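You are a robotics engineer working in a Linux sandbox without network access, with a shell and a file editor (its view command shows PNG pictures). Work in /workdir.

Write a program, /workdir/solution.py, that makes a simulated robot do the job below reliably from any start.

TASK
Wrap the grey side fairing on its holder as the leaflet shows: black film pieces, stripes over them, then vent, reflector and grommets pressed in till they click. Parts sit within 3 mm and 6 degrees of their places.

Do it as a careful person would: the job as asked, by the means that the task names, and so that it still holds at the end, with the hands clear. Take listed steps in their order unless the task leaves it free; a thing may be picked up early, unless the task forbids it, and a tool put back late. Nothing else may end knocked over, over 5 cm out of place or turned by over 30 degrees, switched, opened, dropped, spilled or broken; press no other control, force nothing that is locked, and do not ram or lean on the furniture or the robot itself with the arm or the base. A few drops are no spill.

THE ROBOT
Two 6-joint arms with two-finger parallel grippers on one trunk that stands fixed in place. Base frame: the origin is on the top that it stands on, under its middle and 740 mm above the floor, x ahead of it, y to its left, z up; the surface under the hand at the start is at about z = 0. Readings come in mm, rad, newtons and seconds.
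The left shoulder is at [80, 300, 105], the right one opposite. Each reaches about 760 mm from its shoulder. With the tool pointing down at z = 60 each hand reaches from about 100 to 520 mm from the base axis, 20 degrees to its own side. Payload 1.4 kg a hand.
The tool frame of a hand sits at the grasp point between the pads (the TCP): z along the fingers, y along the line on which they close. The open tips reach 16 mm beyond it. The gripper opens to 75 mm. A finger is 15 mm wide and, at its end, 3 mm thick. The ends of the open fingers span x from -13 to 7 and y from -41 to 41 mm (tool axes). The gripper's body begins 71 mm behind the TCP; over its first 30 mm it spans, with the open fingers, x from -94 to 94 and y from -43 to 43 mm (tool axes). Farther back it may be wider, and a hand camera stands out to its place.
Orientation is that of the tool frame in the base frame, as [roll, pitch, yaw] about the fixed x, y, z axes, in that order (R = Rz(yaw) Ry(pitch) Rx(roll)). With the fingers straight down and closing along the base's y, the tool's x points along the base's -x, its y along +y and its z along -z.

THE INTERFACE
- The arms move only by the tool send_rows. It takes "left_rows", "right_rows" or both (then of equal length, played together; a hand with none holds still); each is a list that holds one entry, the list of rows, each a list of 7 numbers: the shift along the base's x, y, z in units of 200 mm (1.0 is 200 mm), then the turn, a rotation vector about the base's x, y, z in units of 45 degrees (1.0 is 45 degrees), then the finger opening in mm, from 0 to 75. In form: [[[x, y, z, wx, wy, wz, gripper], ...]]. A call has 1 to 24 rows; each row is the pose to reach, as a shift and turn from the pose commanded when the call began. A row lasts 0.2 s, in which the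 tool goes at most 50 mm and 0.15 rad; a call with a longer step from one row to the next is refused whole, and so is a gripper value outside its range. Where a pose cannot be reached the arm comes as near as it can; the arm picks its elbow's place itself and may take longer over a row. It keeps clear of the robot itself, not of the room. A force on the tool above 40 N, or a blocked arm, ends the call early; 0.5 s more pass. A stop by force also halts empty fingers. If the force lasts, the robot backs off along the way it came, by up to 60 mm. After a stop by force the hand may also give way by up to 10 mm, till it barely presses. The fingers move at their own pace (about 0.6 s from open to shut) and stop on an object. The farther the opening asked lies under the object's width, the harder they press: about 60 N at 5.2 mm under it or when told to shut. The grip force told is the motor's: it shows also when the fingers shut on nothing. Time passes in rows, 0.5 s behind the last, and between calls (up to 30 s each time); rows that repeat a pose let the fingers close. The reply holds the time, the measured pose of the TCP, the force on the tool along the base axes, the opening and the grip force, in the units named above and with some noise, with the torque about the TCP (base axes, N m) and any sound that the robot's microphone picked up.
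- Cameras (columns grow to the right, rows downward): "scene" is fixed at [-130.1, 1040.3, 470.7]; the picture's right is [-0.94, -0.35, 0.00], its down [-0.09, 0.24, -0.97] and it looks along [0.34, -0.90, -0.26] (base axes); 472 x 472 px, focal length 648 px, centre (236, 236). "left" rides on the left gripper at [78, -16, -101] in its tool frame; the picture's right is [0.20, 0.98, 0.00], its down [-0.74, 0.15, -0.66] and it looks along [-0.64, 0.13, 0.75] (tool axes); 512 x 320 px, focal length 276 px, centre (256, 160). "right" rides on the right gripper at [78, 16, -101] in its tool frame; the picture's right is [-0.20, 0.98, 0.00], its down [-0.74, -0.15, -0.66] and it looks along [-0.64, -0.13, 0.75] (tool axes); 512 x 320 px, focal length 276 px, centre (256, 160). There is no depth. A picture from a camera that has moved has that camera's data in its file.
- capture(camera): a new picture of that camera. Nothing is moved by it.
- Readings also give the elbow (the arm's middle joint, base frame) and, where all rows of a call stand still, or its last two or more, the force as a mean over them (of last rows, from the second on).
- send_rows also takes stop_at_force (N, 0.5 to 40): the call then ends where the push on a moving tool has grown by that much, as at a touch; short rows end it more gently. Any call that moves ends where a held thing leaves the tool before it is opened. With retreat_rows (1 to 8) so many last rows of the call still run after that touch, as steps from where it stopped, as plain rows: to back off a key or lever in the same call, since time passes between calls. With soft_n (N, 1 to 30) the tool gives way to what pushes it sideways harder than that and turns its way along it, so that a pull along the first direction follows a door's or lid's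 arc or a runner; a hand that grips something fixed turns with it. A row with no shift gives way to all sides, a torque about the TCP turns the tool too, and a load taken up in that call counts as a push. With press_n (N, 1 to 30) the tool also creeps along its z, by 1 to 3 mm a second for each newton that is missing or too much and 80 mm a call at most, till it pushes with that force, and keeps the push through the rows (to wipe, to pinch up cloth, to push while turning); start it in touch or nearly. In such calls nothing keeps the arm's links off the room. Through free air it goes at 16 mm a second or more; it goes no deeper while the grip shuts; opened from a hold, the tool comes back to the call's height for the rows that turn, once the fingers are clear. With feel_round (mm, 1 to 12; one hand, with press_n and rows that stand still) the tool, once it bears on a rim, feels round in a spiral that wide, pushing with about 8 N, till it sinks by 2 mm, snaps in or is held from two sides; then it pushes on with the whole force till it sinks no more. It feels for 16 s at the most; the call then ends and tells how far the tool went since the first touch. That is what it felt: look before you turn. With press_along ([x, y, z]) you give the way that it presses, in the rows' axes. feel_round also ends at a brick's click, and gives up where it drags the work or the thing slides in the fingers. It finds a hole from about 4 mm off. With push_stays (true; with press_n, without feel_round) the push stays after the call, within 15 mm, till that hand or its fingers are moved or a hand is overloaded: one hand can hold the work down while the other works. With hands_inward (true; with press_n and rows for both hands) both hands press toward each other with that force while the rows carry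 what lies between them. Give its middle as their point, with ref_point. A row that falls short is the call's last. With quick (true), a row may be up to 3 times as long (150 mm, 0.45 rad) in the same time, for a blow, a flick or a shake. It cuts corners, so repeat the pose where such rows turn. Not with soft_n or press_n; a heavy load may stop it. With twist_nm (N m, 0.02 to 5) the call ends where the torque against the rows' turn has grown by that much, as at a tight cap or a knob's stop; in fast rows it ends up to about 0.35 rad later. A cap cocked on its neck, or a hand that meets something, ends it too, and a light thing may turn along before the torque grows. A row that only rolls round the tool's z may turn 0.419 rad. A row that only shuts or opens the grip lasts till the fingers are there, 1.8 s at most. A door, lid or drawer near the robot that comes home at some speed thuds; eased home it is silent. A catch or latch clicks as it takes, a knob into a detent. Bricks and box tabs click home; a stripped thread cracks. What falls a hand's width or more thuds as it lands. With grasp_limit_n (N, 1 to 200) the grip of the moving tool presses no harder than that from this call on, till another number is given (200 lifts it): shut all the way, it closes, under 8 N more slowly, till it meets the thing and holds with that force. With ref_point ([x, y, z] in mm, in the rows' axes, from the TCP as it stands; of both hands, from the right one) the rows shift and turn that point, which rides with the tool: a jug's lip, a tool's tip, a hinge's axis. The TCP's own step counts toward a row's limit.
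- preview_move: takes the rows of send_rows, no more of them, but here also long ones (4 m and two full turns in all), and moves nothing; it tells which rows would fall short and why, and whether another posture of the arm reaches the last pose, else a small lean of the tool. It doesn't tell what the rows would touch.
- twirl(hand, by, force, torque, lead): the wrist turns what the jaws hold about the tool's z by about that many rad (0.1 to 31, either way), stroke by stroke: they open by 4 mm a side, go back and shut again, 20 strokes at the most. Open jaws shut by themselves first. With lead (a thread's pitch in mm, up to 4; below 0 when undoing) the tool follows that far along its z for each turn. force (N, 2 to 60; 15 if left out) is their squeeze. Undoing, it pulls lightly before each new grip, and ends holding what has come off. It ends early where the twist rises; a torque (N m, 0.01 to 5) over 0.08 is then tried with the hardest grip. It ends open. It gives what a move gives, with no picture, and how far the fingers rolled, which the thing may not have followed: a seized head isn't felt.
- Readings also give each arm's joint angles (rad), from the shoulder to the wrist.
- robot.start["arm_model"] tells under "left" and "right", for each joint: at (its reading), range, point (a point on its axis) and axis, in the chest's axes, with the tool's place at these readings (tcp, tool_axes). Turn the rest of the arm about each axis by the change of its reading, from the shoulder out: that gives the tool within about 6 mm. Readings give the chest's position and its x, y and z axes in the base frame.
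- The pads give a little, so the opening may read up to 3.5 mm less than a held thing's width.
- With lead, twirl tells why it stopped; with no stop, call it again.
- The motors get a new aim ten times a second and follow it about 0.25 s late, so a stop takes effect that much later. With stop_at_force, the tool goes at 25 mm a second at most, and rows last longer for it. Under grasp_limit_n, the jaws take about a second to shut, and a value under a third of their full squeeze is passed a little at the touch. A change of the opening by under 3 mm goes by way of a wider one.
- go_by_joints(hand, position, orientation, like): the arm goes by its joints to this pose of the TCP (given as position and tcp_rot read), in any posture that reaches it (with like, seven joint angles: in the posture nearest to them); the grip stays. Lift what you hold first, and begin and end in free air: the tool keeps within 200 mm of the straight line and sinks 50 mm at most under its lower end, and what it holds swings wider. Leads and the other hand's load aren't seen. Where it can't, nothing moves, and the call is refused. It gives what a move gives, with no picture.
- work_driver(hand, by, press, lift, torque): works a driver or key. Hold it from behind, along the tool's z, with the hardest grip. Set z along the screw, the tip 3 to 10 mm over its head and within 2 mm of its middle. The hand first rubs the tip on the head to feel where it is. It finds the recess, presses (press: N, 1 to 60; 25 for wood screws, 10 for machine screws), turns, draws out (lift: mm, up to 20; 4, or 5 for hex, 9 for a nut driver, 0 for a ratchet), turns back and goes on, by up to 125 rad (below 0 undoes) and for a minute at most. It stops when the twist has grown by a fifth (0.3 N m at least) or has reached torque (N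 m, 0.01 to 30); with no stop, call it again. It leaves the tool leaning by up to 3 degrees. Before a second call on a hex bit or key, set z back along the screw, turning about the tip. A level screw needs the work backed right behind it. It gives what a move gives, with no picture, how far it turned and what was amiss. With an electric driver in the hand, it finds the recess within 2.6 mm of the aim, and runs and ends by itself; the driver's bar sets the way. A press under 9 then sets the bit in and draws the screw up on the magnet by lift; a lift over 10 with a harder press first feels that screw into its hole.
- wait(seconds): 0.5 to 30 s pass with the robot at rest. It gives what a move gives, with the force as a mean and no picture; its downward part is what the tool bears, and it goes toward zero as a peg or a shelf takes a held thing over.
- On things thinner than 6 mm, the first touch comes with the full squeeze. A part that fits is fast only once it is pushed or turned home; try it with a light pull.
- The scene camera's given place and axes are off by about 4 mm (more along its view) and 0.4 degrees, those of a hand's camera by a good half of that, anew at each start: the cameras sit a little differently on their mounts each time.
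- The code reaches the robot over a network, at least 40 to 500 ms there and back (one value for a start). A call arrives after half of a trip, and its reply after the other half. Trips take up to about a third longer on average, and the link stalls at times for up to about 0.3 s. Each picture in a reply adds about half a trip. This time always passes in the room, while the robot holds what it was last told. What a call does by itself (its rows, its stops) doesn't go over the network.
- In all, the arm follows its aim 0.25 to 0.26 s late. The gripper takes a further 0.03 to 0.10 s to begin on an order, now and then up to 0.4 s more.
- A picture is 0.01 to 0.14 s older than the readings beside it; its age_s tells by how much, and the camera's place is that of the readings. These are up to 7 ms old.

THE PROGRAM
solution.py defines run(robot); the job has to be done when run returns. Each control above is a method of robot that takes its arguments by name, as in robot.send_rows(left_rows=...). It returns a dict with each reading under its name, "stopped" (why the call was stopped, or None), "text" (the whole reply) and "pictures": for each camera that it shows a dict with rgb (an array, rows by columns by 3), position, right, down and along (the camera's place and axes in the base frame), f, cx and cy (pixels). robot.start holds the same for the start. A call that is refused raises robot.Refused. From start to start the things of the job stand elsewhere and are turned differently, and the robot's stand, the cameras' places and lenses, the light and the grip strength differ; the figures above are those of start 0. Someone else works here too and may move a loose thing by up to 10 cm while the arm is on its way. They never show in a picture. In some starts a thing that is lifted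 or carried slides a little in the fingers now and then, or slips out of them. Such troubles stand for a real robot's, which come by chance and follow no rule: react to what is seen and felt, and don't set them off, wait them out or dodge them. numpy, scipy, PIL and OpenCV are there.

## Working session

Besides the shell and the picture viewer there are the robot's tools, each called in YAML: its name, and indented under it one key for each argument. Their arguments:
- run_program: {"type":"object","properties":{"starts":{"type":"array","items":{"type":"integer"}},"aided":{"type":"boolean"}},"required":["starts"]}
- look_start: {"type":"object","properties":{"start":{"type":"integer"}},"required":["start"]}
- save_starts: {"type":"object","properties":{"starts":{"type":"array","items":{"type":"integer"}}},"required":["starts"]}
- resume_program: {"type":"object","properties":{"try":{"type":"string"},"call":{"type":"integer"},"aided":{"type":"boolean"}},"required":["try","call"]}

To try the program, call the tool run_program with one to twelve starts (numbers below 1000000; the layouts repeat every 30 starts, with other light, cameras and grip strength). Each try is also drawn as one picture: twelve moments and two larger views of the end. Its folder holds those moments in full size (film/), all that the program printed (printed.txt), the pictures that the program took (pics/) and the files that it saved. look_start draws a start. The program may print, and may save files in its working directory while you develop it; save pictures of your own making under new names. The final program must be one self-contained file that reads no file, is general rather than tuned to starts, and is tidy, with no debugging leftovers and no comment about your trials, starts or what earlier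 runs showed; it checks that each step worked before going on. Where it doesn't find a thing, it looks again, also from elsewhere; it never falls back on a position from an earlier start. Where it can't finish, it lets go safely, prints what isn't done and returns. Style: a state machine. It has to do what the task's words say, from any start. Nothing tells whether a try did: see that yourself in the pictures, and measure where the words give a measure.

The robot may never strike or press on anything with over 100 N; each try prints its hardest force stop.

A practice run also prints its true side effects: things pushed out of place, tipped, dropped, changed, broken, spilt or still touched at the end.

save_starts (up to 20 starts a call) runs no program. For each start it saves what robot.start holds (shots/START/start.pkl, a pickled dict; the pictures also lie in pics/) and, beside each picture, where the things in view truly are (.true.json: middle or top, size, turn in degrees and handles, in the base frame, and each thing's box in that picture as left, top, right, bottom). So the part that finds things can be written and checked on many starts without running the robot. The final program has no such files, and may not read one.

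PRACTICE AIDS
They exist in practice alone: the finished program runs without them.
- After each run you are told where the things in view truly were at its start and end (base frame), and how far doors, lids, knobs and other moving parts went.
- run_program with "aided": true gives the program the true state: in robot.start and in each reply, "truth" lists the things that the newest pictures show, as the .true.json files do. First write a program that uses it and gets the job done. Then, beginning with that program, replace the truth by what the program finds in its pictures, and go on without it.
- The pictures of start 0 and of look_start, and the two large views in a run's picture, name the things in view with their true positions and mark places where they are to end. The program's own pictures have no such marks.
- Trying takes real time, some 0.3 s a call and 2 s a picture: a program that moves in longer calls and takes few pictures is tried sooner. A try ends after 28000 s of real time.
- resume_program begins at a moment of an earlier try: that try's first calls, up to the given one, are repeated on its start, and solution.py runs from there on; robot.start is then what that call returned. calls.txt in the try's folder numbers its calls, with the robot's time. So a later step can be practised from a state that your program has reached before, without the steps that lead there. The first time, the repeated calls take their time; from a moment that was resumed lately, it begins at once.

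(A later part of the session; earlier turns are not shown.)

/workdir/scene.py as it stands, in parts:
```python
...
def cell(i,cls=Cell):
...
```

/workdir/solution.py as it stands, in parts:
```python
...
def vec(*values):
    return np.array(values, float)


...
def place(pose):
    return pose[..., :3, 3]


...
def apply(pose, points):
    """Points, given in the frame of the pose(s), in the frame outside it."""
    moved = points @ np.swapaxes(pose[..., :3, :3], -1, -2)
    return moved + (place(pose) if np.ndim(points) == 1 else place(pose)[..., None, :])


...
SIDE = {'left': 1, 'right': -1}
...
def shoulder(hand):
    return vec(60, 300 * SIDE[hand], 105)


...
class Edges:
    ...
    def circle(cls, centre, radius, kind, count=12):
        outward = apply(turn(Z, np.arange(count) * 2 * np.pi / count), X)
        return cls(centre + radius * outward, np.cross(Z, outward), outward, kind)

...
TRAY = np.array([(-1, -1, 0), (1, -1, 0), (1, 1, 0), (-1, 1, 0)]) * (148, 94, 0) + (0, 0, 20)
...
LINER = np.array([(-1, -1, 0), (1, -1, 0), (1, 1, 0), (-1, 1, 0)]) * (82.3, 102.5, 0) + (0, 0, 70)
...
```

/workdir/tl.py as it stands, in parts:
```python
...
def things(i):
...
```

```bash
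cd /workdir; cat src/h_film.py src/j_job.py
```

```text
# ------------------------------------------------------------------------------ sticking films

PITCHES, ROLLS = grid(deg(np.arange(15, 71, 5)), deg([0, -14, 14]))
PINCH_OPENING = 44
# A film is peeled and laid along this slope (ahead and up, for each mm of its length).
PEEL = vec(0.66, 0, 0.94)
# It is laid this far beyond its place, and then drawn back.
BEYOND = 13
PRESS = 6


def pinch_poses(side, skew):
    """The tool on a tab, in the film's axes: its pads slope down toward the film by each of the pitches."""
    return turn(X, ROLLS) @ turn(Y, PITCHES) @ turn(Z, skew) @ frame(np.zeros(3), side * Y, X)


def hover_height(pitch):
    """How high over the facet the fingertips hold a laid film."""
    return 4 + 10 * np.sin(pitch)


def cheapest_chain(costs, change):
    """Picks a column in each row of costs; change[i, j] is the price of going from column i to j."""
    total, choices = costs[0], []
    for row in costs[1:]:
        options = total[:, None] + change
        choices.append(options.argmin(0))
        total = options.min(0) + row
    chain = [total.argmin()]
    for choice in reversed(choices):
        chain.append(choice[chain[-1]])
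    return total.min(), chain[::-1]


class FilmWork:
    """The states that take one film from its liner to the fairing. Each returns the next state."""

    def __init__(self, cell, film):
        self.cell, self.film, self.name = cell, film, film.name
        self.holder = cell.arms[film.hand]
        self.helper = self.holder.other
        self.free = film.length / 2 - film.held
        self.edge = self.grasps = self.pitch = self.lying = None
        self.failed_edge = None

    def begin(self):
        return self.approach

    # Planning.

    def stations(self, edge, pitches):
        """The hold on the film: at the pinch, through the peel, and down onto the fairing.

        A wide film is peeled aslant, beginning at one edge, or it would lift its block.
        """
        hold = shift(self.film.hold(edge))
        tab = self.cell.blocks[self.film.hand] @ self.film.on_liner @ hold
        slant = edge * self.film.wide * deg(20 if self.failed_edge is None else 28)
        slope = apply(turn(Z, -slant), PEEL)
        peel = [tab @ shift(way * slope) @ turn(X, 1.25 * slant * (way > 0)) for way in (0, 26, self.free + 12)]
        peel.append(tab @ shift((self.free + 12) * slope + 16 * Z))
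        on_fairing = self.cell.fairing @ self.film.target @ hold
        lay = [on_fairing @ shift(part * self.free * PEEL + (BEYOND + 5, 0, up)) for part, up in ((1, 22), (0.5, 10))]
        low = on_fairing @ shift(BEYOND * X + hover_height(pitches)[..., None] * Z)
        return np.array([np.broadcast_to(pose, low.shape) for pose in peel + lay + [low]])

    def plan(self):
        """Chooses how the tab is pinched, and the pitch of the fingers at each station."""
        arm = self.holder

        def strain(tools, opening):
            q = arm.solve(tools)
            slack, room = joint_room(q), np.full(len(q), -np.inf)
            fine = slack > 0.03
            if fine.any():
                room[fine] = arm.room(q[fine], opening, alone=True)
            return np.where(room > 1, 12 * np.maximum(0.15 - slack, 0) + np.maximum(4 - room, 0) / 3, np.inf)

        liking = np.tile(abs(PITCHES - deg(40)) / deg(100), (7, 1))
        liking[0] = np.where((PITCHES > deg(24)) & (PITCHES < deg(66)), abs(PITCHES - deg(37)) / deg(10), np.inf)
        liking[-1] = abs(PITCHES - deg(35)) / deg(15)
        liking += vec(2.5, 2, 0.7, 0.2, 0.2, 0.5, 2.5)[:, None] * (ROLLS != 0)
        change = 2 * (PITCHES[:, None] - PITCHES) ** 2 + 2 * (ROLLS[:, None] - ROLLS) ** 2
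        best = (np.inf, None)
        for skew, edge, side in itertools.product(deg(sorted(range(-50, 51, 10), key=abs)),
                                                  (1, -1)[:1 + self.film.wide], (1, -1)):
            price = (skew / deg(25)) ** 2 + 0.5 * (edge < 0) + 3 * (edge == self.failed_edge)
            if price > best[0]:
                continue
            grasps = pinch_poses(side, skew)
            tools = self.stations(edge, PITCHES) @ grasps
            costs = liking + strain(tools.reshape(-1, 4, 4), SHUT).reshape(liking.shape)
            costs[0] += strain(tools[0], PINCH_OPENING) + strain(tools[0] @ shift(-30 * Z), PINCH_OPENING)
            cost, chain = cheapest_chain(costs, change)
            if cost + price < best[0]:
                best = cost + price, (edge, grasps[chain], PITCHES[chain[-1]])
        if best[1] is None:
            raise Trouble(f'the {arm.hand} arm cannot bring the {self.name} to its place')
        self.edge, self.grasps, self.pitch = best[1]

    def tools(self):
        return self.stations(self.edge, self.pitch) @ self.grasps

    # Taking the film.

    def approach(self):
        """Brings the open fingers before the tab, and makes sure where it is."""
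        arm, cell = self.holder, self.cell
        cell.park(self.helper)
        for _ in range(3):
            self.plan()
            arm.travel(self.tools()[0] @ shift(-30 * Z), PINCH_OPENING, rest=2)
            fit = fit_block(arm.snap(), cell.blocks[arm.hand], cell.films_on(arm.hand), NEARLY_KNOWN * 2)
            if fit is not None:
                cell.set_block(arm.hand, fit.pose)
                return self.peel
            cell.find_block(arm)
        raise Trouble(f'the {self.name} is not to be seen on its liner')

    def peel(self):
        arm, tools = self.holder, self.tools()
        arm.glide(tools[0] @ shift(-22 * Z), tools[0], pace=8, rest=2)
        arm.settle(tools[0], 1.5)
        arm.set_grip(SHUT)
        arm.glide(tools[1], pace=4, rest=1, in_air=False)
        if norm(arm.lag()) > 15:
            self.failed_edge = self.edge
            arm.glide(tools[0], pace=4, in_air=False)
            arm.set_grip(PINCH_OPENING)
            arm.glide(tools[0] @ shift(-30 * Z), pace=8)
            raise Trouble(f'the {self.name} does not come off its liner')
        arm.glide(*tools[2:4], pace=6, rest=2)
        view = arm.snap()
        points = apply(self.cell.blocks[arm.hand] @ self.film.on_liner, self.film.spots(5, 4))
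        points = points[view.shows(points)]
        if len(points) > 5 and (whiteness(*view.colours(view.project(points))) > 0).mean() < 0.15:
            raise Trouble(f'the {self.name} is still on its liner')
        return self.lay

    def lay(self):
        arm, tools = self.holder, self.tools()
        hanging = np.linspace(0.2, 1, 5)[:, None] * self.free * vec(0.42, 0, -0.9)
        arm.load = np.c_[apply(inv(self.grasps[3]), hanging), np.full(5, 8)]
        try:
            arm.travel(tools[4], pace=25, rest=3)
        finally:
            arm.load = np.zeros((0, 4))
        if not arm.glide(*tools[5:], pace=8, rest=2, in_air=False):
            raise Trouble(f'the {self.name} was not laid down')
        self.lying = self.film.target @ shift(BEYOND * X)
        return self.align

    # Putting it in its place.

    def measure(self, view, flat_from):
        """Sees where the film lies in the fairing's frame; tells whether it was found."""
        fairing = fit_fairing(view, self.cell.fairing, self.cell.done, reaches=(7, 5, 3, 2, 2))
        fit = fairing and fit_film(view, self.film, fairing.pose @ self.lying, flat_from)
        if fit:
            self.lying = inv(fairing.pose) @ fit.pose
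        return bool(fit)

    def watch(self, arm, flat_from):
        """Brings an arm's camera to where it can measure the film."""
        film = self.film
        target = self.cell.fairing @ film.target
        outline = Edges.polygon(film.outline, DARK, 12).points
        points = apply(target, outline[outline[:, 0] > flat_from] + 2 * Z)
        inward = vec(0, -SIDE[arm.hand], 0)
        for aside in (0.3 * X, 0.7 * X, -0.2 * X, 0.3 * X + 0.5 * inward):
            view = arm.look_at(points, 195, 0.35 * inward + aside - target[:3, 2])
            if view is not None and self.measure(view, flat_from):
                return
        raise Trouble(f'the {self.name} is not to be seen on the fairing')

    def misfit(self):
        """How far the film's worst corner lies from its place."""
        return norm(apply(self.lying, self.film.outline) - apply(self.film.target, self.film.outline)).max()

    def align(self):
        """The holder draws the film to its place while the helper watches."""
        arm, film, fairing = self.holder, self.film, self.cell.fairing
        facet = fairing @ film.target
        flat_from = film.held + 1.8 * hover_height(self.pitch)
        self.watch(self.helper, flat_from)
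        for attempt in range(10):
            if self.misfit() < 1 + 0.12 * attempt:
                return self.tack
            beyond = place(inv(film.target) @ self.lying)[0]
            goal = film.target @ shift(5 * X * (beyond > 8))
            tool = fairing @ goal @ inv(fairing @ self.lying) @ arm.tool
            tool = shift((hover_height(self.pitch) - apply(inv(facet), place(tool))[2]) * facet[:3, 2]) @ tool
            # The glue clings to where the film rests; a shake frees it for a small step.
            shakes = (5, -5, 3, -2) if beyond < 4 else ()
            arm.glide(*(shift(y * facet[:3, 1]) @ tool for y in shakes), tool, pace=4, rest=3, in_air=False)
            self.lying = goal
            if not self.measure(self.helper.snap(), flat_from):
                self.watch(self.helper, flat_from)
        raise Trouble(f'the {self.name} does not come to its place')

    # Sticking it down.

    def fingertips_on(self, arm, spots):
        """Free tool poses that set the shut fingertips on these spots of the film, or None."""
        lying = self.cell.fairing @ self.lying
        points, normal = apply(lying, spots), lying[:3, 2]
        lean, around, roll = grid(deg([0, 15, 30, 45]), deg(np.arange(0, 360, 30)), deg(np.arange(0, 360, 20)))
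        attitude = frame(np.zeros(3), X, -normal) @ turn(Z, around) @ turn(Y, -lean) @ turn(Z, roll)
        outer = points[np.unique(np.r_[spots[:, :2].argmin(0), spots[:, :2].argmax(0)])]
        q = arm.solve(shift(np.vstack([outer + 3 * normal, outer + 22 * normal]))[:, None] @ attitude)
        slack = joint_room(q).min(0)
        costs = lean / deg(15) + 5 * np.maximum(0.3 - slack, 0) + 0.15 * norm(q[0] - arm.q)

        def works(chosen):
            room = arm.room(q[:, chosen].reshape(-1, 6), SHUT, ('fairing', 'clutter'))
            return room.reshape(len(q), -1).min(0) > 5

        best = first_that(np.where(slack > 0.11, costs, np.inf), works)
        return None if best is None else shift(points) @ attitude[best]

    def dab(self, arm, tools):
        """Presses the film down at each of the tool poses, and stays pressing at the last."""
        normal = (self.cell.fairing @ self.lying)[:3, 2]
        arm.travel(shift(20 * normal) @ tools[0], SHUT)
        arm.glide(shift(10 * normal) @ tools[0], pace=8, rest=1)
        above, touching, pressing = arm.pecks(tools, normal, PRESS)
        rows = np.stack([above, touching, pressing, pressing, touching, above], 1).reshape(-1, 6)
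        if not arm.play(rows[:-2], in_air=False) or -arm.lag() @ normal < 3:
            raise Trouble(f'the {self.name} was not pressed down')

    def lift_off(self, arm, tool):
        normal = (self.cell.fairing @ self.lying)[:3, 2]
        arm.glide(tool, shift(22 * normal) @ tool, pace=10, rest=1)

    def tack(self):
        """The helper pins the film down while the holder lets go of it."""
        film, holder = self.film, self.holder
        normal = (self.cell.fairing @ film.target)[:3, 2]
        spots = film.spots(14, 7)
        spots = spots[spots[:, 0] > film.held + 0.55 * self.free]
        spots = spots[np.linspace(len(spots) - 1, 0, 4).astype(int)]
        tools = next((t for n in (4, 3, 2, 1) if (t := self.fingertips_on(self.helper, spots[:n])) is not None), None)
        if tools is None:
            raise Trouble(f'the {self.helper.hand} arm cannot reach the {self.name}')
        self.dab(self.helper, tools)
        raised = shift(2 * normal) @ holder.tool
        holder.glide(raised, grip=AJAR, pace=2, rest=2)
        holder.glide(shift(5 * normal) @ raised @ shift(-30 * Z), pace=8)
        self.lift_off(self.helper, tools[-1])
        return self.smooth

    def smooth(self):
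        """Presses all of the film down, from its far end to its tab."""
        waiting, arm = [self.film.spots(11, 4.5)[::-1]], self.helper
        while waiting:
            spots = waiting.pop(0)
            for arm in (arm, arm.other):
                self.cell.park(arm.other)
                tools = self.fingertips_on(arm, spots)
                if tools is not None:
                    self.dab(arm, tools)
                    self.lift_off(arm, tools[-1])
                    break
            else:
                if len(spots) < 2:
                    raise Trouble(f'neither arm can press the {self.name} down')
                waiting[:0] = np.array_split(spots, 2)
        self.watch(arm, -np.inf)
        self.cell.done[self.name] = self.lying
        return None


# ----------------------------------------------------------------------------------- the job

class Job:
    """The state machine. A state is a method that returns the next state."""

    def __init__(self, robot):
        self.cell = Cell(robot)
        self.queue = [FilmWork(self.cell, film) for film in FILMS]
        self.state = self.survey

    def survey(self):
        self.cell.survey()
        return self.next_piece

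    def next_piece(self):
        waiting = [work for work in self.queue if work.name not in self.cell.done]
        return waiting[0].begin if waiting else self.finish

    def finish(self):
        for arm in self.cell.arms.values():
            self.cell.park(arm)
        self.queue = None

    def step(self):
        self.state = self.state() or self.next_piece

    def run(self):
        while self.queue is not None:
            self.step()


def run(robot):
    Job(robot).run()
```

```bash
cd /workdir; cat hook.py build.py x_all.py x_prev.py lg.sh; cat scene.py sh.py zs.py rd.py tl.py
```

```text
# ---- dev hook (not in the final program)
import pickle as _pk, sys as _sys, time as _time, traceback as _tb, types as _ty, io as _io
np.set_printoptions(precision=2,suppress=True,linewidth=200)
_REC=[]; _LOG=open('log.txt','w',buffering=1); _N=[0]; _CK={}
def log(*a): print(f'[{_N[0]}]',*a,file=_LOG)
class _Robot:
    def __init__(s,r): s.r=r; s.start=r.start; s.Refused=r.Refused; _REC.append(('start',{},r.start))
    def __getattr__(s,name):
        def call(**k):
            o=getattr(s.r,name)(**k); _REC.append((name,k,o)); _N[0]+=1
            if name!='capture':
                extra=[l for l in o['text'].split('\n') if l and not l.startswith(('t:','left_','right_','chest','left joints','right joints'))]
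                if extra and name!='preview_move': log('  !',name,[a for a in k if 'rows' in a],' | '.join(extra)[:300])
            return o
        return call
class _P(_pk.Pickler):
    def persistent_id(s,o):
        if isinstance(o,_Robot): return 'robot'
        if isinstance(o,Film): return ('film',FILMS.index(o))
        if isinstance(o,type) and globals().get(o.__name__) is o and o is not Rotation: return ('class',o.__name__)
        if 'KINDS' in globals() and isinstance(o,Part): return ('part',o.name)
def _dump(o): b=_io.BytesIO(); _P(b).dump(o); return b.getvalue()
def _load(b,robot):
    class U(_pk.Unpickler):
        def persistent_load(s,p): return robot if p=='robot' else FILMS[p[1]] if p[0]=='film' else KINDS[p[1]] if p[0]=='part' else globals()[p[1]]
    return U(_io.BytesIO(b)).load()
def dev(main):
    def run(robot):
        t=_time.process_time()
        try: main(_Robot(robot))
        except Exception: log(_tb.format_exc()); print('DEV CRASH')
        finally: log('cpu',_time.process_time()-t); _pk.dump(_REC,open('rec.pkl','wb')); _pk.dump(_CK,open('ck.pkl','wb'))
    return run
def watch(owner,name,say):
    f=getattr(owner,name) if not isinstance(owner,dict) else owner[name]
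    def g(*a,**k):
        r=f(*a,**k); say(r,*a,**k); return r
    g.__name__=name
    if isinstance(owner,dict): owner[name]=g
    else: setattr(owner,name,g)
def _st(T): return step_of(T)*[1,1,1,57.3,57.3,57.3]
_fit0=Fit.__init__
def _fit(s,views,e,pose,spread,reaches):
    _fit0(s,views,e,pose,spread,reaches); log('   fit',_sys._getframe(1).f_code.co_name,f'{s.found}/{s.seen}',_st(inv(pose)@s.pose))
Fit.__init__=_fit
def make_job(robot):
    if not RESUME: return Job(robot)
    ck=_pk.load(open(f'/workdir/runs/{RESUME[0]}/ck.pkl','rb')); _N[0]=RESUME[1]
    return _load(ck[RESUME[1]],robot)
def drive(job,stop=lambda name,piece: False):
    while job.queue is not None:
        name,piece=job.state.__name__,getattr(job.state.__self__,'name','')
        _CK[_N[0]]=_dump(job); log('STATE',name,piece,'t',job.cell.arms['left'].reply['t'])
        if stop(name,piece): break
        job.step()
watch(FilmWork,'plan',lambda r,s: log('plan',s.name,'edge',s.edge,'pitch',np.degrees([np.arccos(abs(g[2,1])) for g in s.grasps]).round(),'axis',s.grasps[0][:3,2],'x',s.grasps[0][:3,0]))
watch(FilmWork,'measure',lambda r,s,v,f: log('measure',r,_st(inv(s.film.target)@s.lying)[[0,1,5]],'misfit %.2f'%s.misfit(),'holder',apply(inv(s.cell.fairing@s.film.target@shift(s.film.hold(s.edge))),place(s.holder.tool)),'lag',s.holder.lag()@(s.cell.fairing@s.film.target)[:3,:3]))
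watch(FilmWork,'dab',lambda r,s,a,tools: log('dab',a.hand,len(tools),'off',(place(a.tool)-place(tools[-1]))@(s.cell.fairing@s.lying)[:3,:3],'lean %.0f'%np.degrees(np.arccos(-tools[0][:3,2]@(s.cell.fairing@s.lying)[:3,2])),'force',a.force))
watch(Arm,'lag',lambda r,s: log('lag',s.hand,r) if _sys._getframe(2).f_code.co_name=='peel' else None)
def variant():
    import os,re
    log('cwd',os.getcwd()); m=re.search(r'start(\d+)',os.getcwd())
    if m and not RESUME: return int(m.group(1))//30
    for k in range(100):
        try: os.mkdir(f'/workdir/cnt/{k}'); return k
        except FileExistsError: pass
def half_survey(c,hand):
    for arm in c.arms.values():
        up = shift(75 * Z) @ arm.tool; outward = unit(np.cross(Z, place(up) - shoulder(arm.hand)))
        arm.glide(frame(place(up), up[:3, 0], apply(turn(outward, deg(-20)), -Z)))
    arm=c.arms[hand]; c.park(arm.other); c.calibrate(arm); c.find_block(arm); del c.bench.solids['unknown']
"""build.py [final | dev x_foo.py [RUN CALL]]"""
import glob,sys
src=''.join(open(f).read() for f in sorted(glob.glob('/workdir/src/*.py'))).rstrip()+'\n'
open('/workdir/core.py','w').write(src)
a=sys.argv
if len(a)>1:
    res=f'RESUME={(a[3],int(a[4])) if len(a)>4 else None}\n'
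    open('/workdir/solution.py','w').write(src if a[1]=='final' else src+'\n\n'+res+open('/workdir/hook.py').read()+'\n'+open(a[2]).read())
@dev
def run(robot): drive(make_job(robot))
@dev
def run(robot):
    c=Cell(robot); a=c.arms['right']; c.bench.solids={'bench':c.bench.solids['bench']}
    for arm in c.arms.values():
        up = shift(75 * Z) @ arm.tool; outward = unit(np.cross(Z, place(up) - shoulder(arm.hand)))
        arm.glide(frame(place(up), up[:3, 0], apply(turn(outward, deg(-20)), -Z)))
    c.park(c.arms['left']); c.park(a)
    rng=np.random.default_rng(0); out=[]
    def own(q):
        centres,radii=a.balls(q,0); wrist=slice(len(ARM_BALLS)-4,None)
        trunk=np.concatenate([centres[:,:3],np.tile(shoulder(a.hand)-25*Z,(len(q),1,1))],1)
        return (norm(centres[:,wrist,None]-trunk[:,None]).min(-1)-radii[wrist]-55).min(-1),(centres[...,2]-radii).min(-1),a.gap(centres,radii,*a.other.balls(a.other.q,75))
    Q=rng.uniform(JOINT_LOW+.03,JOINT_HIGH-.03,(40000,6)); Q[:,0]=rng.uniform(-1.2,1.6,len(Q))
    T=link_poses('right',Q)[-1]; Q=Q[(T[:,2,3]<300)&(T[:,2,2]<0.1)&(T[:,0,3]>80)]
    o,z,g=own(Q); 
    for name,sel,n in (('own',(o>-25)&(o<50)&(z>5)&(g>80),260),('other',(o>60)&(z>5)&(g>-30)&(g<40),200)):
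      for q in Q[sel][:n]:
        path=a.q+np.linspace(0,1,13)[1:,None]*(q-a.q)
        tcps=link_poses('right',path)[-1]@TIP_TO_TCP
        try: r=robot.preview_move(right_rows=a._rows(tcps,[0]*12))['text']
        except Exception as e: r='ERR '+str(e)
        out.append((name,path,a.other.q,r))
    _pk.dump(out,open('prev.pkl','wb'))
#!/bin/bash
# lg.sh RUN from-call [pattern to drop]
awk -v a=${2:-0} '/^\[[0-9]+\]/{n=substr($1,2)+0} n>=a' runs/$1/log.txt | grep -v -E "${3:- fit }|^  File|^    |STATE (next|begin)|^$|cpu" | cut -c1-${W:-170}
"""a Cell with the true poses of a layout, for planning tests"""
from core import *
import pickle, tl
np.set_printoptions(precision=2,suppress=True,linewidth=200)
FIX={7:(318,-241),13:(318,9),17:(318,9),26:(318,9)}
class R:
    def __init__(s,i): s.start=pickle.load(open(f'/workdir/shots/{i}/start.pkl','rb'))
def cell(i,cls=Cell):
    c=cls(R(i)); T=tl.things(i); f=[t for t in T if 'grey side' in t['name']]
    if f: F=shift([*f[0]['centre'][:2],0])
    else:
        for n,off in (('slotted rack',(67,-524)),('fittings board',(157,11)),('side fairing leaflet',(351,11))):
            g=[t for t in T if t['name']==n]
            if g: F=shift([*(vec(*g[0]['centre'][:2])-off),0]); break
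    if i in FIX: F=shift([*FIX[i],0])
    c.calibration.fairing=F@turn(Z,deg(-90)); c.bench.set_fairing(c.fairing); del c.bench.solids['unknown']
    for t in T:
        if t['name']=='liner block':
            h='left' if t['centre'][1]>F[1,3] else 'right'; c.blocks[h]=shift([*t['centre'][:2],0])@turn(Z,deg(t['yaw']+90)); c.bench.set_block(h,c.blocks[h])
    c.things=T
    return c

def why(a,q,opening):
    c,r=a.balls(q[None],opening); d={n:(s.distance(c[0])-r) for n,s in a.bench.solids.items()}; n=min(d,key=lambda n:d[n].min())
    return f'q {np.degrees(q).round()} jroom {joint_room(q):.2f} room {a.room(q[None],opening,alone=True)[0]:.1f} {n} {d[n].min():.1f} ball {d[n].argmin()}/{len(r)}'
"""sh.py RUN call call ... : sheet of the captures at those log call numbers (rotated 180)"""
import pickle,sys,numpy as np,argparse,re
from shots import sheet,gam
def rec(run):
    r=pickle.load(open(f'/workdir/runs/{run}/rec.pkl','rb')); m=re.search(r"RESUME=\(.*, (\d+)\)",open(f'/workdir/runs/{run}/solution.py').read())
    off=int(m.group(1)) if m else 0
    return {i+off:x for i,x in enumerate(r)}
if __name__=='__main__':
    a=argparse.ArgumentParser(); a.add_argument('run'); a.add_argument('sel',nargs='*'); a.add_argument('-c',type=int,default=3); a.add_argument('-s',type=float,default=1); a.add_argument('-g',type=float,default=0.7); a=a.parse_args()
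    R=rec(a.run); idx=[]
    for x in a.sel: idx+=[i for i in range(*map(int,x.split(':'))) if i in R] if ':' in x else [int(x)]
    idx=[i for i in idx if R[i][0]=='capture']
    sheet([gam(next(iter(R[i][2]['pictures'].values()))['rgb'],a.g) for i in idx],[f"{i} {R[i][1]['camera']}" for i in idx],a.c,a.s,rot=True)
import sys
from sh import *
from shots import zoom
R=rec(sys.argv[1]); x,y,w,h,sc,cols=map(int,sys.argv[2:8]); im=lambda i: np.ascontiguousarray(next(iter(R[i][2]['pictures'].values()))['rgb'][::-1,::-1])
I=[int(a) for a in sys.argv[8:]] or [i for i in R if R[i][0]=='capture']
sheet([zoom(im(i),x,y,w,h,sc,0.6,0) for i in I],I,cols=cols)
"""rd.py RUN a b : readings per call"""
import sys,numpy as np
from sh import rec
np.set_printoptions(precision=1,suppress=True,linewidth=200)
R=rec(sys.argv[1])
for i in range(int(sys.argv[2]),int(sys.argv[3])):
    if i not in R: continue
    n,k,o=R[i]
    if n=='capture': print(i,n,k); continue
    hs=[h for h in ('left','right') if h+'_rows' in k or k.get('hand')==h] or ['left','right']
    for h in hs: print(i,n[:4],h,len(k.get(h+'_rows',[[]])[0]),'t',o['t'],np.array(o[h+'_position']),'F',np.array(o[h+'_ft_force']),'op',o[h+'_opening'],o[h+'_gripper_force'],{a:b for a,b in k.items() if 'rows' not in a and a!='press_along'},o['stopped'] or '')
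import json,pickle,numpy as np
def things(i):
    out={}
    L=[]
    for c in ('scene','left','right'):
        d=json.load(open(f'shots/{i}/pics/000_{c}.true.json'))
        for t in d['things']:
            k=(t['name'],tuple(t['centre']))
            if k not in out: out[k]=t; L.append(t)
    return L
```

View /workdir/start0/pics/000_scene.png

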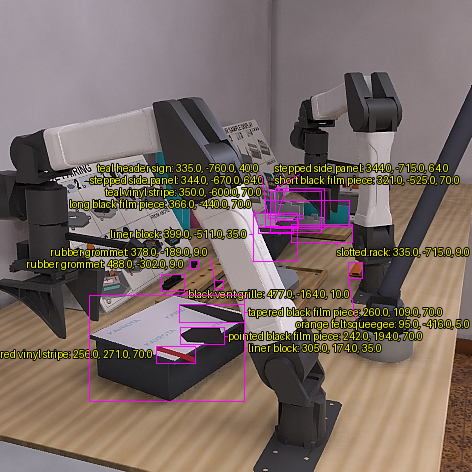

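```bash
cd /workdir; ls runs | tail -40; ls runs/029_start23; cat shots.py; python3 -c "
import tl
for t in tl.things(0): print({k:v for k,v in t.items() if k not in ('box',)})"
```

```text
013_start5
014_start3
015_start0
015_start20
015_start3
015_start7
016_start0
016_start20
016_start3
016_start7
017_start3
018_start3
019_start3
020_start3
021_start123
021_start153
021_start183
021_start213
021_start243
021_start273
021_start3
021_start303
021_start33
021_start333
021_start63
021_start93
022_start3
023_start3
024_start3
025_start3
026_start3
027_start3
028_start3
029_start0
029_start21
029_start23
029_start3
029_start8
029_start9
030_start3
calls.txt
ck.pkl
film
film.png
log.txt
pics
printed.txt
rec.pkl
solution.py
import pickle,glob,numpy as np,cv2
def load(run):
    return pickle.load(open(glob.glob(f'/workdir/runs/{run}*/data.pkl')[0] if isinstance(run,str) else glob.glob(f'/workdir/runs/{run:03d}_*/data.pkl')[0],'rb'))
def gam(im,g=0.6): return (255*(im/255.)**g).astype(np.uint8)
def sheet(ims,labels=None,cols=3,scale=1.0,out='/workdir/v/m.png',rot=False):
    ims=[np.ascontiguousarray(i[::-1,::-1]) if rot else i for i in ims]
    ims=[cv2.resize(i,None,fx=scale,fy=scale,interpolation=cv2.INTER_AREA if scale<1 else cv2.INTER_CUBIC) if scale!=1 else i.copy() for i in ims]
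    h=max(i.shape[0] for i in ims); w=max(i.shape[1] for i in ims); cols=min(cols,len(ims)); rows=(len(ims)+cols-1)//cols
    W=np.zeros((h*rows,w*cols,3),np.uint8)
    for k,i in enumerate(ims):
        if i.ndim==2: i=np.dstack([i]*3)
        i=np.ascontiguousarray(i)
        if labels: cv2.putText(i,str(labels[k]),(3,13),0,0.45,(255,255,0),1,cv2.LINE_AA)
        W[k//cols*h:k//cols*h+i.shape[0],k%cols*w:k%cols*w+i.shape[1]]=i
    cv2.imwrite(out,W[:,:,::-1])
if __name__=='__main__':
    import sys,argparse
    a=argparse.ArgumentParser(); a.add_argument('run',type=int); a.add_argument('sel',nargs='*'); a.add_argument('-c',type=int,default=3); a.add_argument('-s',type=float,default=1); a.add_argument('-r',action='store_true'); a.add_argument('-g',type=float,default=0.7); a.add_argument('-o',default='m')
    a=a.parse_args(); S=load(a.run)['shots']; idx=[]
    for x in a.sel or [f'0:{len(S)}']:
        if ':' in x: idx+=list(range(*map(int,x.split(':'))))
        elif x.isdigit(): idx.append(int(x))
        else: idx+=[i for i,s in enumerate(S) if x in s['tag']]
    idx=[i for i in idx if i<len(S)]
    sheet([gam(S[i]['pic']['rgb'],a.g) for i in idx],[f"{i} {S[i]['cam']} {S[i]['tag']}" for i in idx],a.c,a.s,rot=a.r,out=f'/workdir/v/{a.o}.png')
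def zoom(im,x,y,w,h,sc,g=0.8,grid=20,lohi=None):
    z=cv2.resize(np.ascontiguousarray(im[y:y+h,x:x+w]),None,fx=sc,fy=sc,interpolation=cv2.INTER_CUBIC)
    if lohi: z=np.clip((z.astype(float)-lohi[0])*255/(lohi[1]-lohi[0]),0,255).astype(np.uint8)
    z=gam(z,g)
    if grid:
        for u in range((x+grid-1)//grid*grid,x+w,grid):
            X=int((u-x+.5)*sc); cv2.line(z,(X,0),(X,6),(0,255,255)); cv2.putText(z,str(u),(X-10,28),0,0.4,(0,255,255))
        for v in range((y+grid-1)//grid*grid,y+h,grid):
            Y=int((v-y+.5)*sc); cv2.line(z,(0,Y),(6,Y),(0,255,255)); cv2.putText(z,str(v),(8,Y+4),0,0.4,(0,255,255))
    return z
{'name': 'long black film piece', 'centre': [366.0, -440.0, 70.0], 'size': [166.0, 42.0, 0.0], 'yaw': -175.0, 'tilt': 0, 'foot_top_z': [70.0, 71.0]}
{'name': 'teal vinyl stripe', 'centre': [350.0, -600.0, 70.0], 'size': [102.0, 12.0, 0.0], 'yaw': -175.0, 'tilt': 0, 'foot_top_z': [70.0, 71.0]}
{'name': 'tapered black film piece', 'centre': [260.0, 109.0, 70.0], 'size': [156.0, 41.0, 0.0], 'yaw': -12.0, 'tilt': 0, 'foot_top_z': [70.0, 71.0]}
{'name': 'red vinyl stripe', 'centre': [256.0, 271.0, 70.0], 'size': [80.0, 12.0, 0.0], 'yaw': -12.0, 'tilt': 0, 'foot_top_z': [68.0, 71.0]}
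{'name': 'pointed black film piece', 'centre': [242.0, 194.0, 70.0], 'size': [75.0, 71.0, 0.0], 'yaw': -12.0, 'tilt': 0, 'foot_top_z': [70.0, 71.0]}
{'name': 'short black film piece', 'centre': [321.0, -525.0, 70.0], 'size': [61.0, 81.0, 0.0], 'yaw': -175.0, 'tilt': 0, 'foot_top_z': [70.0, 71.0]}
{'name': 'black vent grille', 'centre': [477.0, -164.0, 10.0], 'size': [65.0, 28.0, 19.0], 'yaw': -94.0, 'tilt': 0, 'foot_top_z': [0.0, 19.0]}
{'name': 'rubber grommet', 'centre': [488.0, -302.0, 9.0], 'size': [19.0, 19.0, 17.0], 'yaw': -144.0, 'tilt': 0, 'foot_top_z': [0.0, 17.0]}
{'name': 'rubber grommet', 'centre': [378.0, -189.0, 9.0], 'size': [19.0, 19.0, 17.0], 'yaw': 175.0, 'tilt': 0, 'foot_top_z': [0.0, 17.0]}
{'name': 'liner block', 'centre': [305.0, 174.0, 35.0], 'size': [210.0, 168.0, 70.0], 'yaw': -102.0, 'tilt': 0, 'foot_top_z': [0.0, 70.0]}
{'name': 'orange felt squeegee', 'centre': [95.0, -416.0, 5.0], 'size': [100.0, 75.0, 9.0], 'yaw': -88.0, 'tilt': 0, 'foot_top_z': [0.0, 9.0]}
{'name': 'liner block', 'centre': [399.0, -511.0, 35.0], 'size': [210.0, 168.0, 70.0], 'yaw': -85.0, 'tilt': 0, 'foot_top_z': [0.0, 70.0]}
{'name': 'stepped side panel', 'centre': [344.0, -670.0, 64.0], 'size': [6.0, 146.0, 117.0], 'yaw': -90.0, 'tilt': 0, 'foot_top_z': [5.0, 122.0]}
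{'name': 'stepped side panel', 'centre': [344.0, -715.0, 64.0], 'size': [6.0, 146.0, 117.0], 'yaw': -90.0, 'tilt': 0, 'foot_top_z': [5.0, 122.0]}
{'name': 'slotted rack', 'centre': [335.0, -715.0, 9.0], 'size': [124.0, 274.0, 18.0], 'yaw': -90.0, 'tilt': 0, 'foot_top_z': [0.0, 18.0]}
{'name': 'teal header sign', 'centre': [335.0, -760.0, 40.0], 'size': [250.0, 3.0, 72.0], 'yaw': 0.0, 'tilt': 0, 'foot_top_z': [4.0, 76.0]}
```

View /workdir/runs/029_start23/film.png

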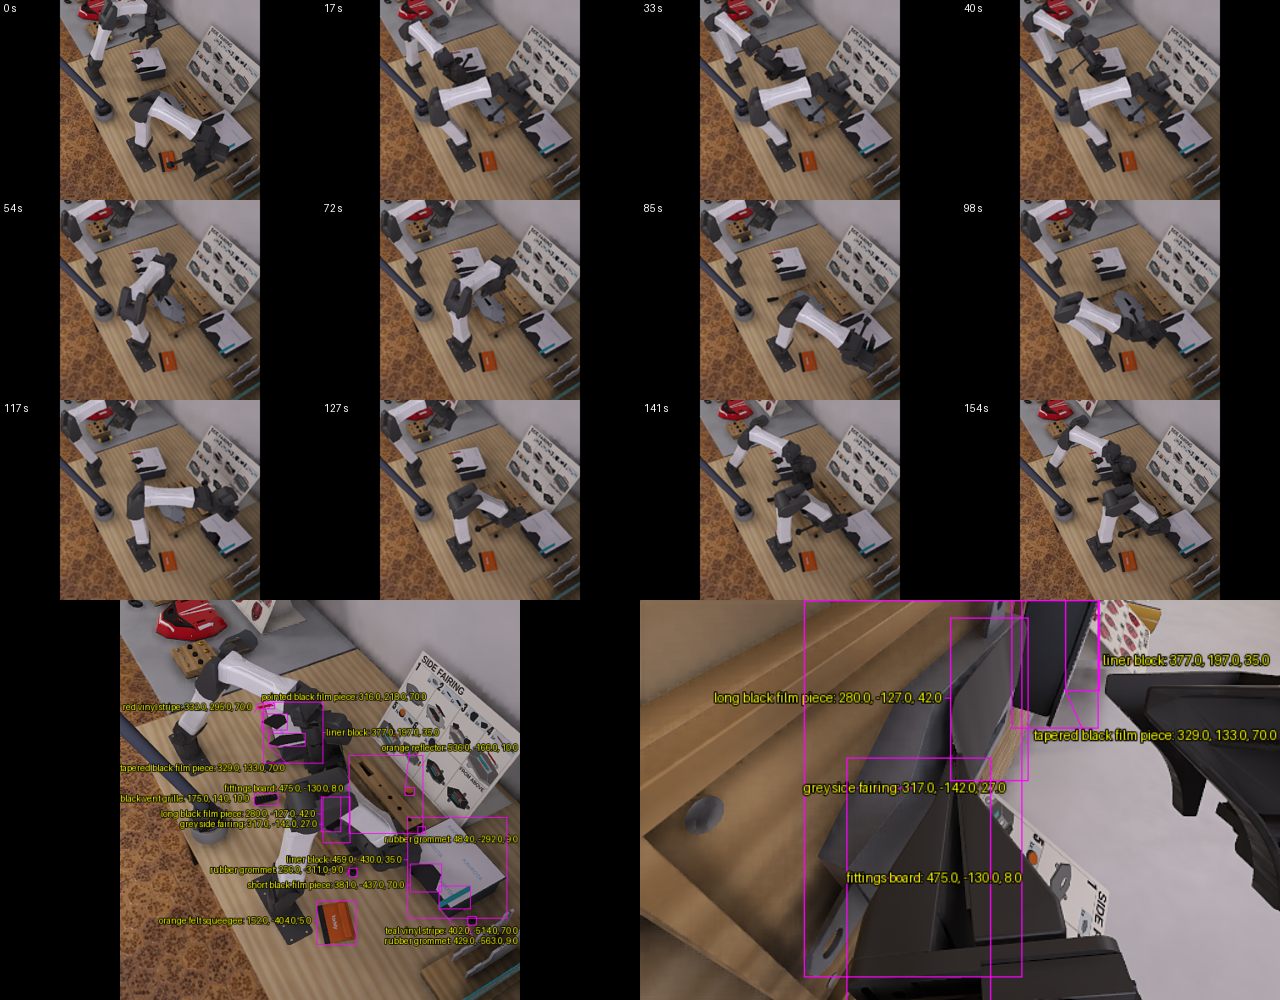

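```bash
cd /workdir; ./lg.sh 029_start23 50; cat runs/029_start23/printed.txt | head -30
```

```text
[51] STATE approach long film t 93.3
[51] plan long film edge 1 pitch [35. 40. 40. 40. 40. 40. 35.] axis [ 0.82  0.   -0.57] x [0. 1. 0.]
[53] STATE peel long film t 97.6
[57] lag right [-0.92  0.71 -0.79]
[60] STATE lay long film t 117.4
[63] STATE align long film t 128.2
[65] measure True [10.54 -0.65  0.49] misfit 10.78 holder [12.74 -1.71  9.28] lag [0.08 0.66 0.37]
[67] measure True [10.4  -0.66  0.62] misfit 10.71 holder [12.97 -0.87 13.04] lag [-5.08  0.03 -3.27]
[69] measure True [10.39 -0.68  0.58] misfit 10.67 holder [12.99 -0.58 13.2 ] lag [-4.56  1.41 -2.62]
[71] measure True [10.6  -1.08  0.51] misfit 10.90 holder [11.98  0.27 13.76] lag [-3.45  1.27 -3.24]
[73] measure True [10.07 -0.67 -0.32] misfit 10.20 holder [11.26  1.51 13.5 ] lag [-3.87  1.61 -3.02]
[75] measure True [10.26 -0.74 -0.47] misfit 10.45 holder [10.62  1.47 11.97] lag [-4.12  0.09 -1.74]
[77] measure True [ 6.39  0.19 -0.95] misfit 6.82 holder [ 7.32  1.82 10.03] lag [-1.94  0.28 -0.85]
[79] measure True [ 1.73 -0.75 -0.25] misfit 2.08 holder [ 2.64  0.09 11.11] lag [-1.75  0.44 -1.37]
[81] measure True [ 1.96 -0.15 -0.22] misfit 2.06 holder [ 1.96  0.22 10.66] lag [-0.27  0.31 -0.41]
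[83] measure True [ 2.07 -0.22 -0.09] misfit 2.12 holder [ 1.73  0.47 11.51] lag [-1.04  1.02 -1.67]
[85] measure True [ 2.06 -0.47  0.13] misfit 2.19 holder [ 1.58  0.34 12.51] lag [-0.65  0.1  -1.37]
[85] Traceback (most recent call last):
<run_path>.Trouble: the long film does not come to its place
DEV CRASH
```

```bash
cd /workdir; cat > t_parts.py <<'E'
from scene import *
import cv2
im=np.full((1100,700,3),255,np.uint8); im2=im.copy()
def P(p): return (int(p[0]+50),int(400-p[1]))
for i in range(30):
    c=cell(i); F=place(c.fairing)
    for t in c.things:
        k={'black vent grille':(0,0,0),'rubber grommet':(255,0,0),'orange reflector':(0,140,255),'orange felt squeegee':(0,200,0)}.get(t['name'])
        if k is None: continue
        p=vec(*t['centre'])
        cv2.circle(im,P(p),5,k,-1); cv2.putText(im,str(i),P(p+(6,0,0)),0,0.35,k)
        cv2.circle(im2,P(p-F+(300,-100,0)),5,k,-1); cv2.putText(im2,str(i),P(p-F+(306,-100,0)),0,0.35,k)
    for h,b in c.blocks.items(): cv2.polylines(im2,[np.array([P(p-F+(300,-100,0)) for p in apply(b,LINER)])],True,(200,200,200))
cv2.polylines(im2,[np.array([P(p-F+(300,-100,0)) for p in apply(c.fairing,TRAY)])],True,(0,0,200))
for h in SIDE: cv2.circle(im,P(shoulder(h)),40,(0,0,200))
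cv2.imwrite('v/m.png',cv2.resize(np.hstack([im,im2]),None,fx=0.8,fy=0.8,interpolation=cv2.INTER_AREA))
E
python3 t_parts.py; ls -la --time-style=full-iso runs/02[4-9]*/log.txt runs/02[4-9]*/solution.py | awk '{print $7,$9}' | cut -c1-8,19-; ls cnt; free -m
```

```text
19:28:25 runs/024_start3/log.txt
19:27:29 runs/024_start3/solution.py
19:29:50 runs/025_start3/log.txt
19:29:05 runs/025_start3/solution.py
19:37:49 runs/026_start3/log.txt
19:31:56 runs/026_start3/solution.py
19:42:26 runs/027_start3/log.txt
19:39:55 runs/027_start3/solution.py
19:49:03 runs/028_start3/log.txt
19:44:25 runs/028_start3/solution.py
20:01:21 runs/029_start0/log.txt
19:58:51 runs/029_start0/solution.py
20:01:45 runs/029_start21/log.txt
19:58:31 runs/029_start21/solution.py
20:01:55 runs/029_start23/log.txt
19:58:31 runs/029_start23/solution.py
20:01:50 runs/029_start3/log.txt
19:58:31 runs/029_start3/solution.py
20:01:48 runs/029_start8/log.txt
19:58:53 runs/029_start8/solution.py
20:01:56 runs/029_start9/log.txt
19:58:31 runs/029_start9/solution.py
0
1
2
               total        used        free      shared  buff/cache   available
Mem:            3984         360        3513          13         329        3624
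Swap:              0           0           0
```

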